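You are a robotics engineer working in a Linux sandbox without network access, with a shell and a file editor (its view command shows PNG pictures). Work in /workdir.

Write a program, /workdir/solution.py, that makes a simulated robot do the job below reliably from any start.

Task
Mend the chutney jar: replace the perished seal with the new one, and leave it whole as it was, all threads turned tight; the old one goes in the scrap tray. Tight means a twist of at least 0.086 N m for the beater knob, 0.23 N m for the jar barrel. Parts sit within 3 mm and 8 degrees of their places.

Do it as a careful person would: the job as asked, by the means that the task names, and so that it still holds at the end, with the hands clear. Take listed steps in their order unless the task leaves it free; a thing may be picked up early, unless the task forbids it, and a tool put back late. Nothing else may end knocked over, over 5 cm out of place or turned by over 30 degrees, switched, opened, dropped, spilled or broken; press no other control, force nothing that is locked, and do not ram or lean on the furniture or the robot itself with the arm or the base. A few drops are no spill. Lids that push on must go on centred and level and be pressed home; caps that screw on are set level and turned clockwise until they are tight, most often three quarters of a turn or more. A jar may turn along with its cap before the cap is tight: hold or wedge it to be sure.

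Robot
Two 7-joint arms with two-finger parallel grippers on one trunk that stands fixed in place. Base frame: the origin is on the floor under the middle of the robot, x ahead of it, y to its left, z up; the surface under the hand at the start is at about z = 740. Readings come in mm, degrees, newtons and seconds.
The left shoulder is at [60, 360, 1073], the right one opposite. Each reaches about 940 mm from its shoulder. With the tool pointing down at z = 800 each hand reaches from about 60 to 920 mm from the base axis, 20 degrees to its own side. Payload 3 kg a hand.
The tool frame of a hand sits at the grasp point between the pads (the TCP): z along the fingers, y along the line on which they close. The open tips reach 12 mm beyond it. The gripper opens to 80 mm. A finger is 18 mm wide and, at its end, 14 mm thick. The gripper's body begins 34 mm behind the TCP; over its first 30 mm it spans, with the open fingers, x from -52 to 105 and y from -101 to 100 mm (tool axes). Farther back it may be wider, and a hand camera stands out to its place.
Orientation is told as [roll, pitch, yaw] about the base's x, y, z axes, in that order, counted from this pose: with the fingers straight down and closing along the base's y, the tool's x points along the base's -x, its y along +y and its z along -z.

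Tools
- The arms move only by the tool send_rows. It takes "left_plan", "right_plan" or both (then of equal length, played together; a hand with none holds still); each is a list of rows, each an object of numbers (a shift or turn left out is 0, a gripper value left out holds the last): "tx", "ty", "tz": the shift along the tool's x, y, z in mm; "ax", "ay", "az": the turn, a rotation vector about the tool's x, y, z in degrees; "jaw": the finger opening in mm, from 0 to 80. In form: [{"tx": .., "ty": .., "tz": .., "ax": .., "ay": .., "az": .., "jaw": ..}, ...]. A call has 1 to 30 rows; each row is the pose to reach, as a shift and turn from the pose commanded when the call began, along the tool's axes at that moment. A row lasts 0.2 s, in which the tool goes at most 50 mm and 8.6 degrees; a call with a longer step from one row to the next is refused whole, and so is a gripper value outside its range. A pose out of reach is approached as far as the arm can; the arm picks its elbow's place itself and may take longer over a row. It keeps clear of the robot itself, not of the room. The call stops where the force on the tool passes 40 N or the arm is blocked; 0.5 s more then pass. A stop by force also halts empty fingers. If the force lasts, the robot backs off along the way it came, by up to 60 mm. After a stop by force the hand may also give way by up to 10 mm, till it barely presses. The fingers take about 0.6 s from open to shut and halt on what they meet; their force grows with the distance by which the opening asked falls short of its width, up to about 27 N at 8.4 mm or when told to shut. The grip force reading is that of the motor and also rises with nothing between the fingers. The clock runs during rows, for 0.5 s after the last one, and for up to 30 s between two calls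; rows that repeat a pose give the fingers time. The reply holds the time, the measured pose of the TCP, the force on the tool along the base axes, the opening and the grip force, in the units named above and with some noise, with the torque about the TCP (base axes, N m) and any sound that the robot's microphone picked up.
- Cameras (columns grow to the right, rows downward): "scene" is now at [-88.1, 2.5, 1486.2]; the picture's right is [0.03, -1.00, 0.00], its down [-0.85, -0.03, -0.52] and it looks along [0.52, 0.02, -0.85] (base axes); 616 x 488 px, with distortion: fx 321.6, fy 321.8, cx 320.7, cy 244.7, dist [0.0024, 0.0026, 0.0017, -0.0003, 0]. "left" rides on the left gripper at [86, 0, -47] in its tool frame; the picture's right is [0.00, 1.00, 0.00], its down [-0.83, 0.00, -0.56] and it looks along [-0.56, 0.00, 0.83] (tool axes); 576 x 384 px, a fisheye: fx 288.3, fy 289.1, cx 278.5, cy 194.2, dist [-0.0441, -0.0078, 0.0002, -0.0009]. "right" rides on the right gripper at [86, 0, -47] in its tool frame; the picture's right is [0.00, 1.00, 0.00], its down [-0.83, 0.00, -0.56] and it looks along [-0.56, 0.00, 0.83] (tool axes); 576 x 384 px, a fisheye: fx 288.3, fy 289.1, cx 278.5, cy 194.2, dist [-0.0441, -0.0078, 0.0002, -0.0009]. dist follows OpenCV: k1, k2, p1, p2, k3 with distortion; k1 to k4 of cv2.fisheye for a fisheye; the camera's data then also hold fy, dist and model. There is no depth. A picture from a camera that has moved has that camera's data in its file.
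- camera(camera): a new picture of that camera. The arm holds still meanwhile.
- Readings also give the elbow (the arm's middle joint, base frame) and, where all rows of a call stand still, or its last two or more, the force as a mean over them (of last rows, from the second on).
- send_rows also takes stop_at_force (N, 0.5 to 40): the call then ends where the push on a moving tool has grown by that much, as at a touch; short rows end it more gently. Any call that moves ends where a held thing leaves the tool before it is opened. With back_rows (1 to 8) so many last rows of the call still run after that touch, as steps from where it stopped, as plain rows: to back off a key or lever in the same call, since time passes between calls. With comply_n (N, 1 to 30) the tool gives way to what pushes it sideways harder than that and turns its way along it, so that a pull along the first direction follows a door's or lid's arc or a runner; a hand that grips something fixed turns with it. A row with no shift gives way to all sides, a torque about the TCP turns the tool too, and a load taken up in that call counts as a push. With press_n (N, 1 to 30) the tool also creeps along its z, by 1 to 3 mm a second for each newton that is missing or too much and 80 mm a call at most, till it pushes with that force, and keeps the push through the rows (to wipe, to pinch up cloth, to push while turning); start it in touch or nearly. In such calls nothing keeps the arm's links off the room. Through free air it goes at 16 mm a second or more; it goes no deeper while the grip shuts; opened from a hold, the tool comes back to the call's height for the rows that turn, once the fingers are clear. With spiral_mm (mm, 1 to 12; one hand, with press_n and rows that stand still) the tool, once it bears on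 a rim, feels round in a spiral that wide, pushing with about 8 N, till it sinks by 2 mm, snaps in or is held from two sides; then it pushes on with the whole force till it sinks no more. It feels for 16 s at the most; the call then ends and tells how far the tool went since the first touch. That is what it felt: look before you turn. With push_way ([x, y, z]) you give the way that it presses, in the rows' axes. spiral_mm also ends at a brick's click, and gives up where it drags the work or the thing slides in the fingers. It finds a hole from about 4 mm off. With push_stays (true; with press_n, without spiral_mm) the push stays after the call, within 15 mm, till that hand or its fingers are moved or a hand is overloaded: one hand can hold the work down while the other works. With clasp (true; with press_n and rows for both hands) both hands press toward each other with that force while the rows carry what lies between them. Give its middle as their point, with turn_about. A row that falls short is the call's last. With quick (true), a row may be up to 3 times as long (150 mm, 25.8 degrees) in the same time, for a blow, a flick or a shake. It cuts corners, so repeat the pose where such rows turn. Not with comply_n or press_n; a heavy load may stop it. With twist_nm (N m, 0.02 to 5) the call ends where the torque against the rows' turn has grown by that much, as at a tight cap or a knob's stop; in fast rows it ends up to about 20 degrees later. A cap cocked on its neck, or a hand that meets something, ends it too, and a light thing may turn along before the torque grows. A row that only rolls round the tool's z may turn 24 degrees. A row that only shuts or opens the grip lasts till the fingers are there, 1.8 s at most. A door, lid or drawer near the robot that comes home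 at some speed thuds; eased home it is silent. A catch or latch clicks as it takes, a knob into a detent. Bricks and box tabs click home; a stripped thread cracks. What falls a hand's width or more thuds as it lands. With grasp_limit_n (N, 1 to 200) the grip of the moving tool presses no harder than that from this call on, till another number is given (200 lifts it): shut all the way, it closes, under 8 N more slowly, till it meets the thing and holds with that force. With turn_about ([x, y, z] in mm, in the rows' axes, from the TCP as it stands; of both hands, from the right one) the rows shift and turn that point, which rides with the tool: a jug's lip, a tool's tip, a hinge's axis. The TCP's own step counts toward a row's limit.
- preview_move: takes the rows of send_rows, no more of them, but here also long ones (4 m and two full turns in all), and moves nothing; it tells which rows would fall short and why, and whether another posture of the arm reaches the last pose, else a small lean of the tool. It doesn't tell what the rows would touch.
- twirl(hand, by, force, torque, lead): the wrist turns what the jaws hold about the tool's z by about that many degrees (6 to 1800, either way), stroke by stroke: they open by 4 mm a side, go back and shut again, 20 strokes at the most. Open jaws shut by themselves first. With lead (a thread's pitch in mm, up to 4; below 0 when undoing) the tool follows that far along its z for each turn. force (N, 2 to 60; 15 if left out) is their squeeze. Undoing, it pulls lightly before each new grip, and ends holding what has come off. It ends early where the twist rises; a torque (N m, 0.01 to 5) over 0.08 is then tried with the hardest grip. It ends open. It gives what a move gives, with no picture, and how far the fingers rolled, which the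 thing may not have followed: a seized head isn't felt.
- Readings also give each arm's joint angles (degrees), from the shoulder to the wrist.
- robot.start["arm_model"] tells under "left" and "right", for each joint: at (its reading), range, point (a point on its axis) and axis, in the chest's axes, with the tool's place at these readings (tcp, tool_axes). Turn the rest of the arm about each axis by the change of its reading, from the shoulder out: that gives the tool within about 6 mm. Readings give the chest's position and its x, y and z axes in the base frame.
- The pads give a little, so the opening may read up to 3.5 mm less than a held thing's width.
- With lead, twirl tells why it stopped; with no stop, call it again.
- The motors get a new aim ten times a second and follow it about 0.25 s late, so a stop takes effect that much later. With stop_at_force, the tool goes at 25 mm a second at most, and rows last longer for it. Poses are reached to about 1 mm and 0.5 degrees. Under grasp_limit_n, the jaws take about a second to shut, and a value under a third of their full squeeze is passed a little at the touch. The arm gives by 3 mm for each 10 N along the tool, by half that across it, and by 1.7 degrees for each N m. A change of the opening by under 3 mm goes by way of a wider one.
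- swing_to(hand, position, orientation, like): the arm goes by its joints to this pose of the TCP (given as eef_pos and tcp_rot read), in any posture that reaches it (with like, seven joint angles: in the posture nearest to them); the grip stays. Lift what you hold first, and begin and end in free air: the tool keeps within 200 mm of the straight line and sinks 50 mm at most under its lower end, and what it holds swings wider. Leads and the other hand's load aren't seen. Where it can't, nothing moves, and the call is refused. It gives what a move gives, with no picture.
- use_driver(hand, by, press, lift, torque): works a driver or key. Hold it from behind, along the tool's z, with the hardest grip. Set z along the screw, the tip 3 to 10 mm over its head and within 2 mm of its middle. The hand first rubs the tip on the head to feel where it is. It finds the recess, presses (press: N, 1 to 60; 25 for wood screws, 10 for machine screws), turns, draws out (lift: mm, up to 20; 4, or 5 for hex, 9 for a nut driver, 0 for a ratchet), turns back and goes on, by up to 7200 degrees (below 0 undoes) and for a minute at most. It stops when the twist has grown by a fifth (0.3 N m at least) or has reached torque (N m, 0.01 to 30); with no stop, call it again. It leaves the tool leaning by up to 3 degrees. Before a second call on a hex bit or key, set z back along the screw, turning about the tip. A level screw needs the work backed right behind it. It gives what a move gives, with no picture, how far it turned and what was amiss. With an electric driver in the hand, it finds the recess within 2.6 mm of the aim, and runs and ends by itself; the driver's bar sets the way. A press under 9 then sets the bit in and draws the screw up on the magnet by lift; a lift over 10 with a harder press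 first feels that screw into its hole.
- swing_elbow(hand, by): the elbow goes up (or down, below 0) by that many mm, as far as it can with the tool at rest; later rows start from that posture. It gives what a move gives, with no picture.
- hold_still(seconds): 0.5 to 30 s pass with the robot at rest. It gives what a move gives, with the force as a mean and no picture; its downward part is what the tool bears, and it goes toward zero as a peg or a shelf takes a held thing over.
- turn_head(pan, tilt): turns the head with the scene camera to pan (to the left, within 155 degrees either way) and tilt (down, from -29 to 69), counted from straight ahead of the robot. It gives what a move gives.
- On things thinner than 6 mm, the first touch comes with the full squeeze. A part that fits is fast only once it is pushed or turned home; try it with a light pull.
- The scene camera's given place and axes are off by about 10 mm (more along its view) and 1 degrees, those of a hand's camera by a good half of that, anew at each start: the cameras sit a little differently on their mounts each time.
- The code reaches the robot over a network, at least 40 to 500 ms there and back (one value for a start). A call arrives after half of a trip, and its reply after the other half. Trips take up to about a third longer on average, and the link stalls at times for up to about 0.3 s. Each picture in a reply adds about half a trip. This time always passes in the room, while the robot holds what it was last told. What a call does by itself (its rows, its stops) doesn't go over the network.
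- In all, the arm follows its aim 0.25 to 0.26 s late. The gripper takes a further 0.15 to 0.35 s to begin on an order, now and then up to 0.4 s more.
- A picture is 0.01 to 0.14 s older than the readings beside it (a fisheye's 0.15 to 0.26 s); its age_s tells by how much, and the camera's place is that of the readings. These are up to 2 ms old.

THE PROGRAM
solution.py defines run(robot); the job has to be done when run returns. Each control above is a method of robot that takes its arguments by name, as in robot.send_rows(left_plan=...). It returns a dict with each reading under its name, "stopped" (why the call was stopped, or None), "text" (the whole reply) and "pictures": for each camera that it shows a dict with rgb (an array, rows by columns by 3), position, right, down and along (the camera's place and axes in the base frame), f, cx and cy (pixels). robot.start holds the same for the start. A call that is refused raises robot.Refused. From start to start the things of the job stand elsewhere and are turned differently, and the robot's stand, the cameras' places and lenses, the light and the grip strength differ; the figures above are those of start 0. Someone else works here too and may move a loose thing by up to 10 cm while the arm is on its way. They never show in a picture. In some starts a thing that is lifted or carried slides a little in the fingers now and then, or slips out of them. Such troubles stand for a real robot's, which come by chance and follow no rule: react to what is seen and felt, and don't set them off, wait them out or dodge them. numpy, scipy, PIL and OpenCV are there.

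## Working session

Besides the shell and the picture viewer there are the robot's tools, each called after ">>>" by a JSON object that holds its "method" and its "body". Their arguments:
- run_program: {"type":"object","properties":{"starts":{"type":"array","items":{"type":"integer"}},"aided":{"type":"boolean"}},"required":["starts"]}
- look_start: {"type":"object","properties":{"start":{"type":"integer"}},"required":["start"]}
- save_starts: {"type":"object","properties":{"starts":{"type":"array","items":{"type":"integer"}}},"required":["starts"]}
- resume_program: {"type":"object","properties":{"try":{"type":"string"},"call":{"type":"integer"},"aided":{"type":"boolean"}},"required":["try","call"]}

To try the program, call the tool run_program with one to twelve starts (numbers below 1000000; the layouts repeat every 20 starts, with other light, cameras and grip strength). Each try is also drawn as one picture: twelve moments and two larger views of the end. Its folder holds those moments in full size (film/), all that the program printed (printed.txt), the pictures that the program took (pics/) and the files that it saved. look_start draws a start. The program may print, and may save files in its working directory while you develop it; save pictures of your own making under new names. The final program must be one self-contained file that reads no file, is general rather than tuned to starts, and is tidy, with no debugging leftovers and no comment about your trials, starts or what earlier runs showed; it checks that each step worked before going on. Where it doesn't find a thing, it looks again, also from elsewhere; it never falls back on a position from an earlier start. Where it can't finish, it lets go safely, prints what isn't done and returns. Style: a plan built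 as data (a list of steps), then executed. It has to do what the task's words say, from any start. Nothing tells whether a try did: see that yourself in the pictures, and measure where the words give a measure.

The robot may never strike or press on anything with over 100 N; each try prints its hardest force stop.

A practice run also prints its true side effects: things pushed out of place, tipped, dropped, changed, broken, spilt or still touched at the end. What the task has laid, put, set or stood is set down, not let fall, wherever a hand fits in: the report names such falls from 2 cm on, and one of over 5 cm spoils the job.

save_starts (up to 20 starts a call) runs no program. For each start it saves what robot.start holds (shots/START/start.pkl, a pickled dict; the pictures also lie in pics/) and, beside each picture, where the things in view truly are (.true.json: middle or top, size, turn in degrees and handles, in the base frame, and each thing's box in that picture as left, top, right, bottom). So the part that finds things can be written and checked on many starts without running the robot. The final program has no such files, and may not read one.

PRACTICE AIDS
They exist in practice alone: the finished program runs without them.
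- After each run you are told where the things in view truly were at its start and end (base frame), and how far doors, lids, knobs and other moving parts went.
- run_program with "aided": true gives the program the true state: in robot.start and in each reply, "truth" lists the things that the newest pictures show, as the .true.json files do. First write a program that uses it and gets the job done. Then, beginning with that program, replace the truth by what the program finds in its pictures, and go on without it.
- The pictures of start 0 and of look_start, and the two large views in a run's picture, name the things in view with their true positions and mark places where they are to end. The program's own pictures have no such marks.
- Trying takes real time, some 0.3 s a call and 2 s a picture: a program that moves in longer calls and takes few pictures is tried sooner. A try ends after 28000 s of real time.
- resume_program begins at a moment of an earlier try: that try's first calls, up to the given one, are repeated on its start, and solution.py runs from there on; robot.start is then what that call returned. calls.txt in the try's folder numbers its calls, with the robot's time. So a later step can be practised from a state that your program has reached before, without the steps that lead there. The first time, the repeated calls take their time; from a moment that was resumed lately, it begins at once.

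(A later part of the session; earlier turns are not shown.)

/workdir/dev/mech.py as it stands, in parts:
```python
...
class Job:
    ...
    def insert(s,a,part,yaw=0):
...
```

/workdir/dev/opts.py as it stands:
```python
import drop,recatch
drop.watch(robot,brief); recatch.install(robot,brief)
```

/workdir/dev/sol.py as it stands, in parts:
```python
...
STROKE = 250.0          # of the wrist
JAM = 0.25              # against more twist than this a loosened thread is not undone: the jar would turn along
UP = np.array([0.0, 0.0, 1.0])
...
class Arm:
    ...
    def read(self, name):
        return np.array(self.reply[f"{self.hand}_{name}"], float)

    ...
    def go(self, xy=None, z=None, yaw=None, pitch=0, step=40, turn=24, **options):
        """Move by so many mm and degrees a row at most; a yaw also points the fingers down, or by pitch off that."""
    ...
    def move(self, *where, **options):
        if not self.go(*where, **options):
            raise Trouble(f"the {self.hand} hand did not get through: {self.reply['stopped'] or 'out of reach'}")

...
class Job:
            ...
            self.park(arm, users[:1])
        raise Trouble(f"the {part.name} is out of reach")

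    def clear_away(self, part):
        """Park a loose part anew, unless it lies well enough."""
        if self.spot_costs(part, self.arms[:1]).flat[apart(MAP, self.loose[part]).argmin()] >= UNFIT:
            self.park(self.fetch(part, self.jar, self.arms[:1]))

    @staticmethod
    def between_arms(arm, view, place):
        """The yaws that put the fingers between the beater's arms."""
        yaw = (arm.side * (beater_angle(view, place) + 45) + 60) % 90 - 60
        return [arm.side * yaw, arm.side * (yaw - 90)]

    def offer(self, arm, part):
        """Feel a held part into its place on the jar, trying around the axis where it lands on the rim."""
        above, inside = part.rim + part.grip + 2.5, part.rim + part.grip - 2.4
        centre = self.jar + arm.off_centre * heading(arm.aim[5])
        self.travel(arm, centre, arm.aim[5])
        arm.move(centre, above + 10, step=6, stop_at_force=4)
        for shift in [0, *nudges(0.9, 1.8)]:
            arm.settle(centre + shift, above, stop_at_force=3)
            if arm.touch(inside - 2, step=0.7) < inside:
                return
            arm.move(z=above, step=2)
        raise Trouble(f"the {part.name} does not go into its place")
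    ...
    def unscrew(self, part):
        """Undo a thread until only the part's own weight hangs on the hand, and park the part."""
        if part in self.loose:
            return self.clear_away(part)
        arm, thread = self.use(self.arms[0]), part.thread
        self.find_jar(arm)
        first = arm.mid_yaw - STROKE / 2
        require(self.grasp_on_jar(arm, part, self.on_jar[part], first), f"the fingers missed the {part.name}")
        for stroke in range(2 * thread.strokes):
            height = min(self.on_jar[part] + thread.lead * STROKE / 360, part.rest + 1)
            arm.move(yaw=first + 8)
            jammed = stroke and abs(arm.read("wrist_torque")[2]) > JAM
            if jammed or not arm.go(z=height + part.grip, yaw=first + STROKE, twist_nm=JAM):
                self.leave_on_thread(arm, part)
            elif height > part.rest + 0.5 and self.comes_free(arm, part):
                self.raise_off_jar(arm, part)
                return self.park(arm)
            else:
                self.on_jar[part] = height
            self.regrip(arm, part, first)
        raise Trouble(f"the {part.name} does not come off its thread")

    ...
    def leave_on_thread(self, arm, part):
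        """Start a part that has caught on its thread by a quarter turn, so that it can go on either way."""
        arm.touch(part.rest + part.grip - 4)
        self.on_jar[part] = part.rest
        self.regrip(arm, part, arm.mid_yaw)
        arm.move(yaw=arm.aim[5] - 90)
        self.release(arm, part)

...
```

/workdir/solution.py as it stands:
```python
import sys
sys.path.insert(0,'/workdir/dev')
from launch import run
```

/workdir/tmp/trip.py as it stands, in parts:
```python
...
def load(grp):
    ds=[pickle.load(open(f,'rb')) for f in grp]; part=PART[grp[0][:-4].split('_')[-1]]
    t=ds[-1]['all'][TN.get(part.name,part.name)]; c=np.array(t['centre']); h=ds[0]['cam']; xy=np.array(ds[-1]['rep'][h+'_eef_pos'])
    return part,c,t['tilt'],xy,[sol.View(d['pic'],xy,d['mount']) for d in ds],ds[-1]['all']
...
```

```bash
cd /workdir; python3 - <<'E'
p='dev/sol.py'; s=open(p).read()
s=s.replace("JAM = 0.25              #","JAM = 0.15              #")
old='''            arm.move(yaw=first + 8)
            jammed = stroke and abs(arm.read("wrist_torque")[2]) > JAM
            if jammed or not arm.go(z=height + part.grip, yaw=first + STROKE, twist_nm=JAM):
                self.leave_on_thread(arm, part)
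'''
new='''            if not self.turn_back(arm, first, height + part.grip, wary=stroke > 0 and height > part.rest):
                self.leave_on_thread(arm, part)
'''
assert old in s; s=s.replace(old,new)
old='''    @staticmethod
    def tighten(arm, thread):'''
new='''    @staticmethod
    def turn_back(arm, first, z, wary):
        """Undo a thread by one stroke.  Near its end, wary, this stops at a jam; tells whether it went through."""
        arm.move(yaw=first + 8)
        if wary:
            return abs(arm.read("wrist_torque")[2]) < JAM and arm.go(z=z, yaw=first + STROKE, twist_nm=JAM)
        arm.move(z=z, yaw=first + STROKE)
        return True

'''+old
assert s.count(old)==1; s=s.replace(old,new)
open(p,'w').write(s)
E
awk 'length>120' dev/sol.py; cd dev && python3 -c "import sol; print('ok')"; python3 -m pyflakes sol.py 2>/dev/null; cd ..; cp dev/sol.py solution.py; cp dev/sol.py dev/sol_v8.py; printf 'import drop\ndrop.watch(robot,brief)\n' > dev/opts.py; grep -n "open(\|import os\|pickle\|truth" solution.py
```

```text
ok
```

>>> {"method": "run_program", "body": {"starts": [212,213,214,215,216,217,218,219,220,221,222,223]}}

```text
start 212: the program ran to its end; ended at 846 s after 513 calls; force stops 0; side effects: none; picture: runs/044_start212/film.png
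truly, at the start (base frame, mm): jar holder middle [621.0, 117.0, 754.0], turned -79.0 degrees; jar foot middle [616.0, 116.0, 790.0], turned -79.0 degrees; new seal middle [669.0, 302.0, 760.0], turned -76.0 degrees; jar barrel middle [621.0, 117.0, 822.0], turned -79.0 degrees; chutney jar lid middle [621.0, 117.0, 879.0], turned -79.0 degrees; scrap top [629.0, -68.0, 744.0], turned -163.0 degrees; scrap tray middle [629.0, -68.0, 751.0], turned -163.0 degrees; spares board middle [669.0, 302.0, 751.0], turned -76.0 degrees
truly, at the end (base frame, mm): jar holder middle [621.0, 117.0, 754.0], turned -79.0 degrees; jar foot middle [616.0, 116.0, 790.0], turned -81.0 degrees; new seal middle [621.0, 116.0, 792.0], turned -79.0 degrees; nylon washer middle [621.0, 117.0, 800.0], turned -83.0 degrees; thrust washer middle [621.0, 116.0, 806.0], turned -84.0 degrees; wire beater middle [621.0, 116.0, 815.0], turned -84.0 degrees; beater knob middle [621.0, 117.0, 826.0], turned 15.0 degrees; jar barrel middle [621.0, 117.0, 822.0], turned -89.0 degrees; chutney jar lid middle [621.0, 117.0, 879.0], turned 156.0 degrees; perished seal middle [628.0, -68.0, 748.0], turned -84.0 degrees; scrap top [629.0, -68.0, 744.0], turned -163.0 degrees
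survey
calibrate
pull off the lid
unscrew the barrel
unscrew the knob
lift off the beater
lift off the thrust washer
lift off the nylon washer
scrap the perished seal
slide on the new seal
slide on the nylon washer
slide on the thrust washer
slide on the beater
screw on the knob
screw on the barrel
press on the lid
clear off
The jar is mended.

start 213: the program ran to its end; ended at 785 s after 503 calls; force stops 0; side effects: none; picture: runs/044_start213/film.png
truly, at the start (base frame, mm): jar holder middle [412.0, 97.0, 754.0], turned -132.0 degrees; jar foot middle [408.0, 100.0, 790.0], turned -132.0 degrees; new seal middle [523.0, 405.0, 760.0], turned -103.0 degrees; jar barrel middle [412.0, 97.0, 822.0], turned -132.0 degrees; chutney jar lid middle [412.0, 97.0, 879.0], turned -132.0 degrees; scrap top [566.0, -132.0, 744.0], turned -92.0 degrees; scrap tray middle [566.0, -132.0, 751.0], turned -92.0 degrees; spares board middle [523.0, 405.0, 751.0], turned -103.0 degrees; chutney jar leaflet middle [794.0, 309.0, 873.0], turned -95.0 degrees
truly, at the end (base frame, mm): jar holder middle [412.0, 97.0, 754.0], turned -132.0 degrees; jar foot middle [408.0, 100.0, 790.0], turned -134.0 degrees; new seal middle [412.0, 97.0, 792.0], turned -100.0 degrees; nylon washer middle [412.0, 97.0, 800.0], turned -132.0 degrees; thrust washer middle [412.0, 97.0, 806.0], turned -133.0 degrees; wire beater middle [412.0, 97.0, 815.0], turned -133.0 degrees; beater knob middle [412.0, 97.0, 826.0], turned -57.0 degrees; jar barrel middle [412.0, 97.0, 822.0], turned -155.0 degrees; chutney jar lid middle [412.0, 97.0, 879.0], turned 116.0 degrees; perished seal middle [564.0, -130.0, 748.0], turned -131.0 degrees; scrap top [566.0, -132.0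, 744.0], turned -92.0 degrees; spares board middle [523.0, 406.0, 751.0], turned -103.0 degrees; scrap tray middle [566.0, -132.0, 751.0], turned -92.0 degrees
survey
calibrate
pull off the lid
unscrew the barrel
unscrew the knob
lift off the beater
lift off the thrust washer
lift off the nylon washer
scrap the perished seal
slide on the new seal
slide on the nylon washer
slide on the thrust washer
slide on the beater
screw on the knob
screw on the barrel
press on the lid
clear off
The jar is mended.

start 214: the program ran to its end; ended at 1023 s after 573 calls; force stops 0; side effects: none; picture: runs/044_start214/film.png
truly, at the start (base frame, mm): jar holder middle [566.0, -35.0, 754.0], turned -105.0 degrees; jar foot middle [561.0, -34.0, 790.0], turned -105.0 degrees; new seal middle [559.0, 240.0, 760.0], turned -105.0 degrees; jar barrel middle [566.0, -35.0, 822.0], turned -105.0 degrees; chutney jar lid middle [566.0, -35.0, 879.0], turned -105.0 degrees; scrap top [505.0, -314.0, 744.0], turned -65.0 degrees; chutney jar leaflet middle [781.0, 213.0, 873.0], turned -83.0 degrees; scrap tray middle [505.0, -314.0, 751.0], turned -65.0 degrees; spares board middle [559.0, 240.0, 751.0], turned -105.0 degrees
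truly, at the end (base frame, mm): jar holder middle [566.0, -35.0, 754.0], turned -105.0 degrees; jar foot middle [561.0, -34.0, 790.0], turned -107.0 degrees; new seal middle [566.0, -35.0, 792.0], turned -107.0 degrees; nylon washer middle [565.0, -35.0, 800.0], turned -106.0 degrees; thrust washer middle [565.0, -35.0, 806.0], turned -120.0 degrees; wire beater middle [565.0, -35.0, 815.0], turned -106.0 degrees; beater knob middle [566.0, -35.0, 826.0], turned -19.0 degrees; jar barrel middle [566.0, -35.0, 822.0], turned -106.0 degrees; chutney jar lid middle [566.0, -35.0, 879.0], turned 146.0 degrees; perished seal middle [504.0, -313.0, 748.0], turned -102.0 degrees; scrap top [505.0, -314.0, 744.0], turned -65.0 degrees; scrap tray middle [505.0, -314.0, 751.0], turned -65.0 degrees
survey
calibrate
pull off the lid
unscrew the barrel
unscrew the knob
lift off the beater
lift off the thrust washer
lift off the nylon washer
scrap the perished seal
slide on the new seal
slide on the nylon washer
slide on the thrust washer
  the fingers missed the thrust washer
slide on the beater
screw on the knob
screw on the barrel
press on the lid
clear off
The jar is mended.

start 215: the program ran to its end; ended at 943 s after 596 calls; force stops 0; side effects: none; picture: runs/044_start215/film.png
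truly, at the start (base frame, mm): jar holder middle [473.0, -5.0, 754.0], turned -150.0 degrees; jar foot middle [471.0, -1.0, 790.0], turned -150.0 degrees; new seal middle [605.0, 246.0, 760.0], turned -111.0 degrees; jar barrel middle [473.0, -5.0, 822.0], turned -150.0 degrees; chutney jar lid middle [473.0, -5.0, 879.0], turned -150.0 degrees; scrap top [592.0, -271.0, 744.0], turned -81.0 degrees; scrap tray middle [592.0, -271.0, 751.0], turned -81.0 degrees; spares board middle [605.0, 246.0, 751.0], turned -111.0 degrees; chutney jar leaflet middle [843.0, 121.0, 873.0], turned -76.0 degrees
truly, at the end (base frame, mm): jar holder middle [473.0, -5.0, 754.0], turned -150.0 degrees; jar foot middle [471.0, 0.0, 790.0], turned -149.0 degrees; new seal middle [474.0, -4.0, 792.0], turned -111.0 degrees; nylon washer middle [474.0, -4.0, 800.0], turned -150.0 degrees; thrust washer middle [473.0, -4.0, 806.0], turned -150.0 degrees; wire beater middle [473.0, -4.0, 815.0], turned -155.0 degrees; beater knob middle [474.0, -5.0, 826.0], turned -57.0 degrees; jar barrel middle [474.0, -5.0, 822.0], turned -153.0 degrees; chutney jar lid middle [474.0, -5.0, 879.0], turned 99.0 degrees; perished seal middle [585.0, -269.0, 748.0], turned -151.0 degrees; scrap top [592.0, -271.0, 744.0], turned -81.0 degrees; scrap tray middle [592.0, -271.0, 751.0], turned -81.0 degrees
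survey
calibrate
pull off the lid
unscrew the barrel
unscrew the knob
lift off the beater
lift off the thrust washer
lift off the nylon washer
scrap the perished seal
slide on the new seal
slide on the nylon washer
slide on the thrust washer
slide on the beater
screw on the knob
screw on the barrel
press on the lid
  the lid does not go into its place
clear off
The jar is mended.

start 216: the program ran to its end; ended at 798 s after 507 calls; force stops 0; side effects: none; picture: runs/044_start216/film.png
truly, at the start (base frame, mm): jar holder middle [597.0, -4.0, 754.0], turned -108.0 degrees; jar foot middle [593.0, -2.0, 790.0], turned -108.0 degrees; new seal middle [544.0, 301.0, 760.0], turned -67.0 degrees; jar barrel middle [597.0, -4.0, 822.0], turned -108.0 degrees; chutney jar lid middle [597.0, -4.0, 879.0], turned -108.0 degrees; scrap top [570.0, -265.0, 744.0], turned -96.0 degrees; scrap tray middle [570.0, -265.0, 751.0], turned -96.0 degrees; spares board middle [544.0, 301.0, 751.0], turned -67.0 degrees; chutney jar leaflet middle [859.0, 238.0, 873.0], turned -72.0 degrees
truly, at the end (base frame, mm): jar holder middle [597.0, -4.0, 754.0], turned -108.0 degrees; jar foot middle [593.0, -2.0, 790.0], turned -110.0 degrees; new seal middle [597.0, -3.0, 792.0], turned -68.0 degrees; nylon washer middle [597.0, -3.0, 800.0], turned -110.0 degrees; thrust washer middle [598.0, -3.0, 806.0], turned -110.0 degrees; wire beater middle [598.0, -3.0, 815.0], turned -110.0 degrees; beater knob middle [597.0, -4.0, 826.0], turned -12.0 degrees; jar barrel middle [597.0, -4.0, 822.0], turned -111.0 degrees; chutney jar lid middle [597.0, -4.0, 879.0], turned 139.0 degrees; perished seal middle [569.0, -264.0, 748.0], turned -108.0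 degrees; scrap top [570.0, -265.0, 744.0], turned -96.0 degrees; scrap tray middle [570.0, -265.0, 751.0], turned -96.0 degrees
survey
calibrate
pull off the lid
unscrew the barrel
unscrew the knob
lift off the beater
lift off the thrust washer
lift off the nylon washer
scrap the perished seal
slide on the new seal
slide on the nylon washer
slide on the thrust washer
slide on the beater
screw on the knob
screw on the barrel
press on the lid
clear off
The jar is mended.

start 217: the program ran to its end; ended at 852 s after 507 calls; force stops 0; side effects: none; picture: runs/044_start217/film.png
truly, at the start (base frame, mm): jar holder middle [694.0, 79.0, 754.0], turned -127.0 degrees; jar foot middle [690.0, 82.0, 790.0], turned -127.0 degrees; new seal middle [682.0, 358.0, 760.0], turned -91.0 degrees; jar barrel middle [694.0, 79.0, 822.0], turned -127.0 degrees; chutney jar lid middle [694.0, 79.0, 879.0], turned -127.0 degrees; scrap top [691.0, -195.0, 744.0], turned -109.0 degrees; scrap tray middle [691.0, -195.0, 751.0], turned -109.0 degrees; spares board middle [682.0, 358.0, 751.0], turned -91.0 degrees
truly, at the end (base frame, mm): jar holder middle [694.0, 79.0, 754.0], turned -127.0 degrees; jar foot middle [690.0, 82.0, 790.0], turned -129.0 degrees; jar barrel middle [694.0, 79.0, 822.0], turned 36.0 degrees; chutney jar lid middle [694.0, 79.0, 879.0], turned -14.0 degrees; perished seal middle [689.0, -195.0, 748.0], turned -126.0 degrees; scrap top [692.0, -195.0, 744.0], turned -109.0 degrees
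survey
calibrate
pull off the lid
unscrew the barrel
unscrew the knob
lift off the beater
lift off the thrust washer
lift off the nylon washer
scrap the perished seal
slide on the new seal
slide on the nylon washer
slide on the thrust washer
slide on the beater
screw on the knob
screw on the barrel
press on the lid
clear off
The jar is mended.

start 218: the program ran to its end; ended at 856 s after 557 calls; force stops 0; side effects: none; picture: runs/044_start218/film.png
truly, at the start (base frame, mm): jar holder middle [601.0, -31.0, 754.0], turned -119.0 degrees; jar foot middle [597.0, -29.0, 790.0], turned -119.0 degrees; new seal middle [701.0, 305.0, 760.0], turned -80.0 degrees; jar barrel middle [601.0, -31.0, 822.0], turned -119.0 degrees; chutney jar lid middle [601.0, -31.0, 879.0], turned -119.0 degrees; scrap top [642.0, -244.0, 744.0], turned -110.0 degrees; scrap tray middle [642.0, -244.0, 751.0], turned -110.0 degrees; spares board middle [701.0, 305.0, 751.0], turned -80.0 degrees
truly, at the end (base frame, mm): jar holder middle [601.0, -31.0, 754.0], turned -119.0 degrees; jar foot middle [597.0, -29.0, 790.0], turned -121.0 degrees; new seal middle [601.0, -31.0, 792.0], turned -82.0 degrees; nylon washer middle [601.0, -31.0, 800.0], turned -124.0 degrees; thrust washer middle [601.0, -31.0, 806.0], turned -123.0 degrees; wire beater middle [601.0, -31.0, 815.0], turned -123.0 degrees; beater knob middle [601.0, -31.0, 826.0], turned -14.0 degrees; jar barrel middle [601.0, -31.0, 822.0], turned -115.0 degrees; chutney jar lid middle [601.0, -31.0, 879.0], turned 99.0 degrees; perished seal middle [641.0, -248.0, 748.0], turned -123.0 degrees; scrap top [642.0, -244.0, 744.0], turned -110.0 degrees; scrap tray middle [642.0, -244.0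, 751.0], turned -110.0 degrees
survey
calibrate
pull off the lid
unscrew the barrel
unscrew the knob
lift off the beater
lift off the thrust washer
lift off the nylon washer
scrap the perished seal
slide on the new seal
slide on the nylon washer
slide on the thrust washer
slide on the beater
  the beater stops 8 mm off its place
screw on the knob
screw on the barrel
press on the lid
clear off
The jar is mended.

start 219: the program ran to its end; ended at 890 s after 533 calls; force stops 0; side effects: none; picture: runs/044_start219/film.png
truly, at the start (base frame, mm): jar holder middle [547.0, -3.0, 754.0], turned -34.0 degrees; jar foot middle [544.0, -7.0, 790.0], turned -34.0 degrees; new seal middle [547.0, 221.0, 760.0], turned -87.0 degrees; jar barrel middle [547.0, -3.0, 822.0], turned -34.0 degrees; chutney jar lid middle [547.0, -3.0, 879.0], turned -34.0 degrees; scrap top [613.0, -286.0, 744.0], turned -115.0 degrees; spares board middle [547.0, 221.0, 751.0], turned -87.0 degrees; scrap tray middle [613.0, -286.0, 751.0], turned -115.0 degrees; chutney jar leaflet middle [841.0, 210.0, 873.0], turned -95.0 degrees
truly, at the end (base frame, mm): jar holder middle [547.0, -3.0, 754.0], turned -34.0 degrees; jar foot middle [544.0, -7.0, 790.0], turned -36.0 degrees; new seal middle [547.0, -3.0, 792.0], turned -89.0 degrees; jar barrel middle [547.0, -3.0, 822.0], turned -37.0 degrees; chutney jar lid middle [547.0, -3.0, 879.0], turned -146.0 degrees; perished seal middle [616.0, -286.0, 748.0], turned -35.0 degrees; scrap top [613.0, -286.0, 744.0], turned -115.0 degrees; scrap tray middle [613.0, -286.0, 751.0], turned -115.0 degrees
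survey
calibrate
pull off the lid
unscrew the barrel
unscrew the knob
lift off the beater
lift off the thrust washer
lift off the nylon washer
scrap the perished seal
slide on the new seal
slide on the nylon washer
slide on the thrust washer
slide on the beater
screw on the knob
screw on the barrel
  the fingers missed the barrel
press on the lid
clear off
The jar is mended.

start 220: the program ran to its end; ended at 1142 s after 666 calls; force stops 0; side effects: none; picture: runs/044_start220/film.png
truly, at the start (base frame, mm): jar holder middle [465.0, -62.0, 754.0], turned -64.0 degrees; jar foot middle [460.0, -64.0, 790.0], turned -64.0 degrees; new seal middle [555.0, 230.0, 760.0], turned -116.0 degrees; jar barrel middle [465.0, -62.0, 822.0], turned -64.0 degrees; chutney jar lid middle [465.0, -62.0, 879.0], turned -64.0 degrees; scrap top [646.0, -68.0, 744.0], turned -49.0 degrees; spares board middle [555.0, 230.0, 751.0], turned -116.0 degrees; chutney jar leaflet middle [834.0, 222.0, 873.0], turned -91.0 degrees; scrap tray middle [646.0, -68.0, 751.0], turned -49.0 degrees
truly, at the end (base frame, mm): jar holder middle [465.0, -62.0, 754.0], turned -63.0 degrees; jar foot middle [460.0, -64.0, 790.0], turned -65.0 degrees; jar barrel middle [465.0, -62.0, 822.0], turned -64.0 degrees; chutney jar lid middle [465.0, -62.0, 879.0], turned -173.0 degrees; perished seal middle [644.0, -69.0, 748.0], turned -66.0 degrees; scrap top [646.0, -68.0, 744.0], turned -49.0 degrees
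survey
calibrate
pull off the lid
unscrew the barrel
unscrew the knob
lift off the beater
lift off the thrust washer
lift off the nylon washer
scrap the perished seal
slide on the new seal
slide on the nylon washer
slide on the thrust washer
slide on the beater
  the beater slipped out of the right hand
  the fingers missed the beater
screw on the knob
screw on the barrel
press on the lid
clear off
The jar is mended.

start 221: the program ran to its end; ended at 1472 s after 715 calls; force stops 0; side effects: none; picture: runs/044_start221/film.png
truly, at the start (base frame, mm): jar holder middle [600.0, 134.0, 754.0], turned -50.0 degrees; jar foot middle [596.0, 131.0, 790.0], turned -50.0 degrees; new seal middle [540.0, 417.0, 760.0], turned -92.0 degrees; jar barrel middle [600.0, 134.0, 822.0], turned -50.0 degrees; chutney jar lid middle [600.0, 134.0, 879.0], turned -50.0 degrees; scrap top [579.0, -172.0, 744.0], turned -126.0 degrees; spares board middle [540.0, 417.0, 751.0], turned -92.0 degrees; scrap tray middle [579.0, -172.0, 751.0], turned -126.0 degrees; chutney jar leaflet middle [830.0, 354.0, 873.0], turned -92.0 degrees
truly, at the end (base frame, mm): jar holder middle [600.0, 134.0, 754.0], turned -51.0 degrees; jar foot middle [596.0, 132.0, 790.0], turned -53.0 degrees; new seal middle [599.0, 135.0, 792.0], turned -94.0 degrees; thrust washer middle [600.0, 134.0, 806.0], turned -56.0 degrees; wire beater middle [600.0, 134.0, 815.0], turned -58.0 degrees; beater knob middle [600.0, 135.0, 826.0], turned 41.0 degrees; jar barrel middle [600.0, 135.0, 822.0], turned -44.0 degrees; chutney jar lid middle [600.0, 135.0, 879.0], turned -172.0 degrees; perished seal middle [575.0, -173.0, 748.0], turned -54.0 degrees; scrap top [579.0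, -172.0, 744.0], turned -126.0 degrees; spares board middle [540.0, 416.0, 751.0], turned -92.0 degrees; scrap tray middle [579.0, -172.0, 751.0], turned -126.0 degrees
survey
calibrate
pull off the lid
unscrew the barrel
  the barrel slipped out of the right hand
  the barrel slipped out of the right hand
unscrew the knob
lift off the beater
  the beater slipped out of the right hand
lift off the thrust washer
lift off the nylon washer
scrap the perished seal
slide on the new seal
slide on the nylon washer
slide on the thrust washer
slide on the beater
screw on the knob
screw on the barrel
press on the lid
clear off
The jar is mended.

start 222: the program ran to its end; ended at 1131 s after 538 calls; force stops 0; side effects: none; picture: runs/044_start222/film.png
truly, at the start (base frame, mm): jar holder middle [762.0, -70.0, 754.0], turned -35.0 degrees; jar foot middle [759.0, -74.0, 790.0], turned -35.0 degrees; new seal middle [726.0, 235.0, 760.0], turned -87.0 degrees; jar barrel middle [762.0, -70.0, 822.0], turned -35.0 degrees; chutney jar lid middle [762.0, -70.0, 879.0], turned -35.0 degrees; scrap top [719.0, -287.0, 744.0], turned -85.0 degrees; scrap tray middle [719.0, -287.0, 751.0], turned -85.0 degrees; spares board middle [726.0, 235.0, 751.0], turned -87.0 degrees
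truly, at the end (base frame, mm): jar holder middle [761.0, -71.0, 754.0], turned -35.0 degrees; jar foot middle [759.0, -74.0, 790.0], turned -37.0 degrees; new seal middle [762.0, -71.0, 792.0], turned -92.0 degrees; jar barrel middle [761.0, -71.0, 822.0], turned -24.0 degrees; chutney jar lid middle [761.0, -71.0, 879.0], turned -151.0 degrees; perished seal middle [717.0, -291.0, 748.0], turned -4.0 degrees; scrap top [719.0, -287.0, 744.0], turned -85.0 degrees
survey
calibrate
pull off the lid
unscrew the barrel
unscrew the knob
lift off the beater
lift off the thrust washer
lift off the nylon washer
scrap the perished seal
slide on the new seal
slide on the nylon washer
slide on the thrust washer
slide on the beater
screw on the knob
screw on the barrel
press on the lid
clear off
The jar is mended.

start 223: the program ran to its end; ended at 1028 s after 536 calls; force stops 0; side effects: none; picture: runs/044_start223/film.png
truly, at the start (base frame, mm): jar holder middle [650.0, -94.0, 754.0], turned -128.0 degrees; jar foot middle [646.0, -91.0, 790.0], turned -128.0 degrees; new seal middle [666.0, 204.0, 760.0], turned -108.0 degrees; jar barrel middle [650.0, -94.0, 822.0], turned -128.0 degrees; chutney jar lid middle [650.0, -94.0, 879.0], turned -128.0 degrees; scrap top [678.0, -320.0, 744.0], turned -79.0 degrees; spares board middle [666.0, 204.0, 751.0], turned -108.0 degrees; chutney jar leaflet middle [949.0, 145.0, 873.0], turned -99.0 degrees; scrap tray middle [678.0, -320.0, 751.0], turned -79.0 degrees
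truly, at the end (base frame, mm): jar holder middle [649.0, -94.0, 754.0], turned -128.0 degrees; jar foot middle [646.0, -91.0, 790.0], turned -130.0 degrees; new seal middle [649.0, -94.0, 792.0], turned -109.0 degrees; nylon washer middle [649.0, -94.0, 800.0], turned -130.0 degrees; thrust washer middle [649.0, -94.0, 806.0], turned -130.0 degrees; wire beater middle [649.0, -94.0, 815.0], turned -133.0 degrees; beater knob middle [649.0, -94.0, 826.0], turned -22.0 degrees; jar barrel middle [649.0, -94.0, 822.0], turned -117.0 degrees; chutney jar lid middle [649.0, -94.0, 879.0], turned 122.0 degrees; perished seal middle [676.0, -320.0, 748.0], turned -99.0 degrees; scrap top [678.0, -320.0, 744.0], turned -79.0 degrees; scrap tray middle [678.0, -320.0, 751.0], turned -79.0 degrees
survey
calibrate
pull off the lid
unscrew the barrel
unscrew the knob
lift off the beater
lift off the thrust washer
lift off the nylon washer
scrap the perished seal
slide on the new seal
slide on the nylon washer
slide on the thrust washer
slide on the beater
screw on the knob
screw on the barrel
press on the lid
clear off
The jar is mended.
```

View /workdir/runs/044_start217/film.png

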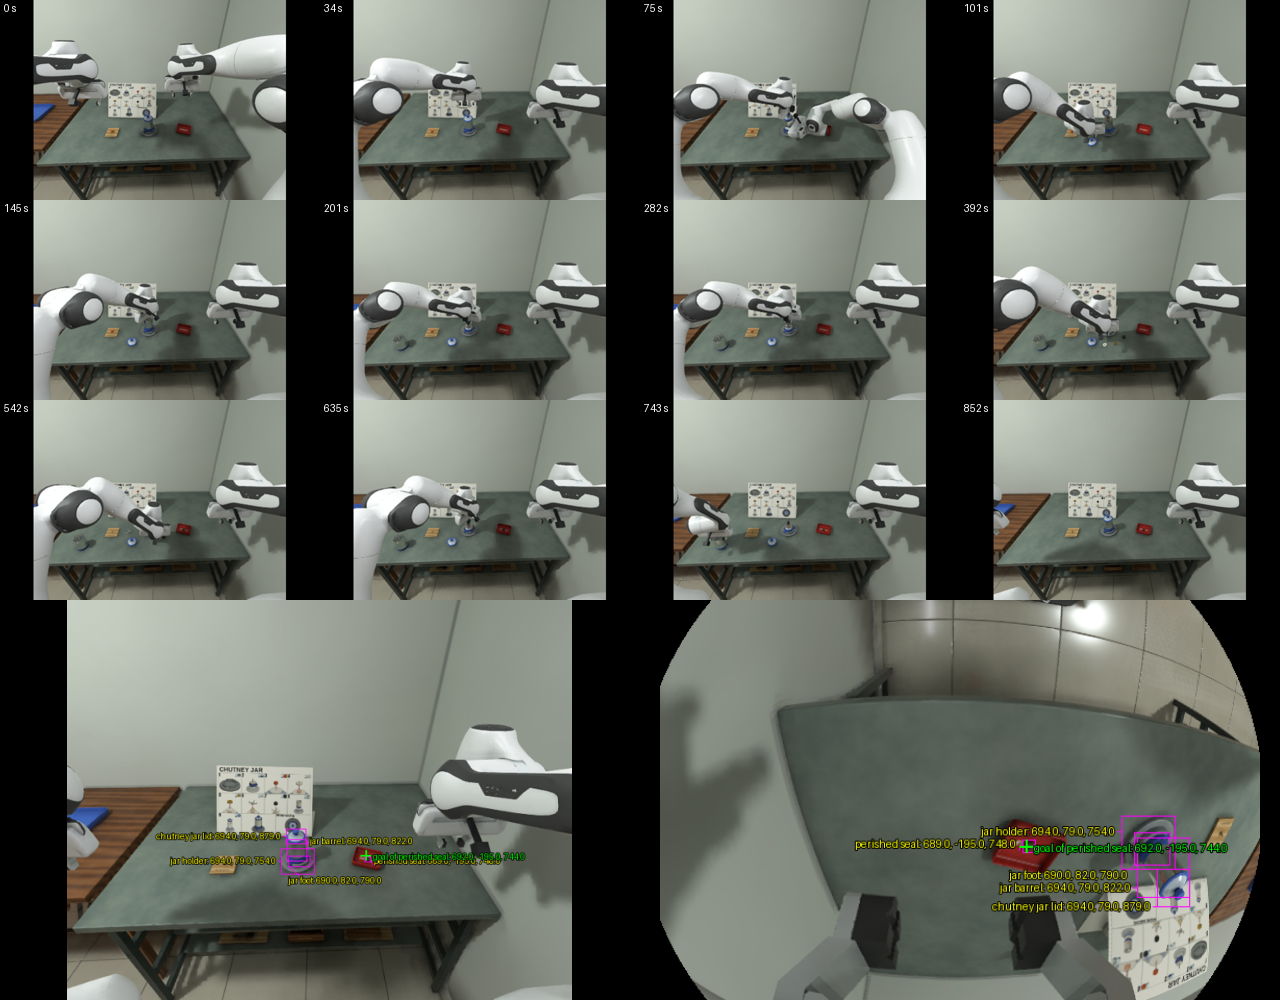

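```bash
cd /workdir; ls runs/044_start217 runs/044_start217/pics runs/044_start217/film | head -120; tail -3 runs/044_start217/calls.txt
```

```text
runs/044_start217:
calls.txt
film
film.png
pics
printed.txt
solution.py

runs/044_start217/film:
00_0s.png
01_34s.png
02_75s.png
03_101s.png
04_145s.png
05_201s.png
06_282s.png
07_392s.png
08_542s.png
09_635s.png
10_743s.png
11_852s.png

runs/044_start217/pics:
000_left.json
000_left.png
000_right.json
000_right.png
000_scene.json
000_scene.png
006_scene.json
006_scene.png
008_right.json
008_right.png
011_right.json
011_right.png
013_right.json
013_right.png
015_right.json
015_right.png
018_right.json
018_right.png
025_left.json
025_left.png
027_left.json
027_left.png
030_left.json
030_left.png
032_left.json
032_left.png
034_left.json
034_left.png
040_left.json
040_left.png
075_left.json
075_left.png
127_left.json
127_left.png
215_left.json
215_left.png
232_left.json
232_left.png
248_left.json
248_left.png
265_left.json
265_left.png
284_right.json
284_right.png
295_right.json
295_right.png
297_right.json
297_right.png
304_right.json
304_right.png
309_left.json
309_left.png
311_left.json
311_left.png
323_left.json
323_left.png
334_left.json
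334_left.png
346_left.json
346_left.png
359_left.json
359_left.png
369_left.json
369_left.png
379_left.json
379_left.png
389_left.json
389_left.png
399_left.json
399_left.png
412_left.json
412_left.png
482_left.json
482_left.png
495_left.json
495_left.png
539_left.json
539_left.png
549_left.json
549_left.png
558_left.json
558_left.png
505 847.9 s camera
506 849.1 s send_rows
507 851.9 s swing_to
```

```bash
cd /workdir; cat > dev/inside.py <<'E'
import sys,glob,json,re,numpy as np,cv2
sys.path.insert(0,'/workdir/dev')
rows=[]
run=sys.argv[1]
for a in sys.argv[2:]:
    st,x,y=a.split(','); x=float(x); y=float(y)
    fs=sorted(glob.glob(f'runs/{run}_start{st}/pics/*.png')); fs=[f for f in fs if 'scene' not in f]
    tiles=[]
    for f in fs[::-1]:
        j=json.load(open(f[:-4]+'.json'))
        P=np.array(j['position']); R=np.array([j['right'],j['down'],j['along']])
        if np.hypot(P[0]-x,P[1]-y)>100: continue
        v=R@(np.array([x,y,805])-P); th=np.arccos(v[2]/np.linalg.norm(v)); d=v[:2]/np.linalg.norm(v[:2])
        u=np.array([j['cx'],j['cy']])+j['f']*th*d
        im=cv2.imread(f); h=int(j['f']*45/np.linalg.norm(v))
        t=cv2.resize(cv2.getRectSubPix(im,(2*h,2*h),tuple(map(float,u))),(200,200),interpolation=cv2.INTER_CUBIC)
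        cv2.putText(t,st+' '+f.split('/')[-1][:3],(2,14),0,0.5,(0,255,255),1); tiles.append(t)
        if len(tiles)==8: break
    rows.append(np.hstack(tiles[::-1]))
cv2.imwrite('dev/inside.png',np.vstack(rows))
E
python3 dev/inside.py 044 217,694,79 219,547,-3 220,465,-62 221,600,134 222,761,-71
```

```text
(no output)
```

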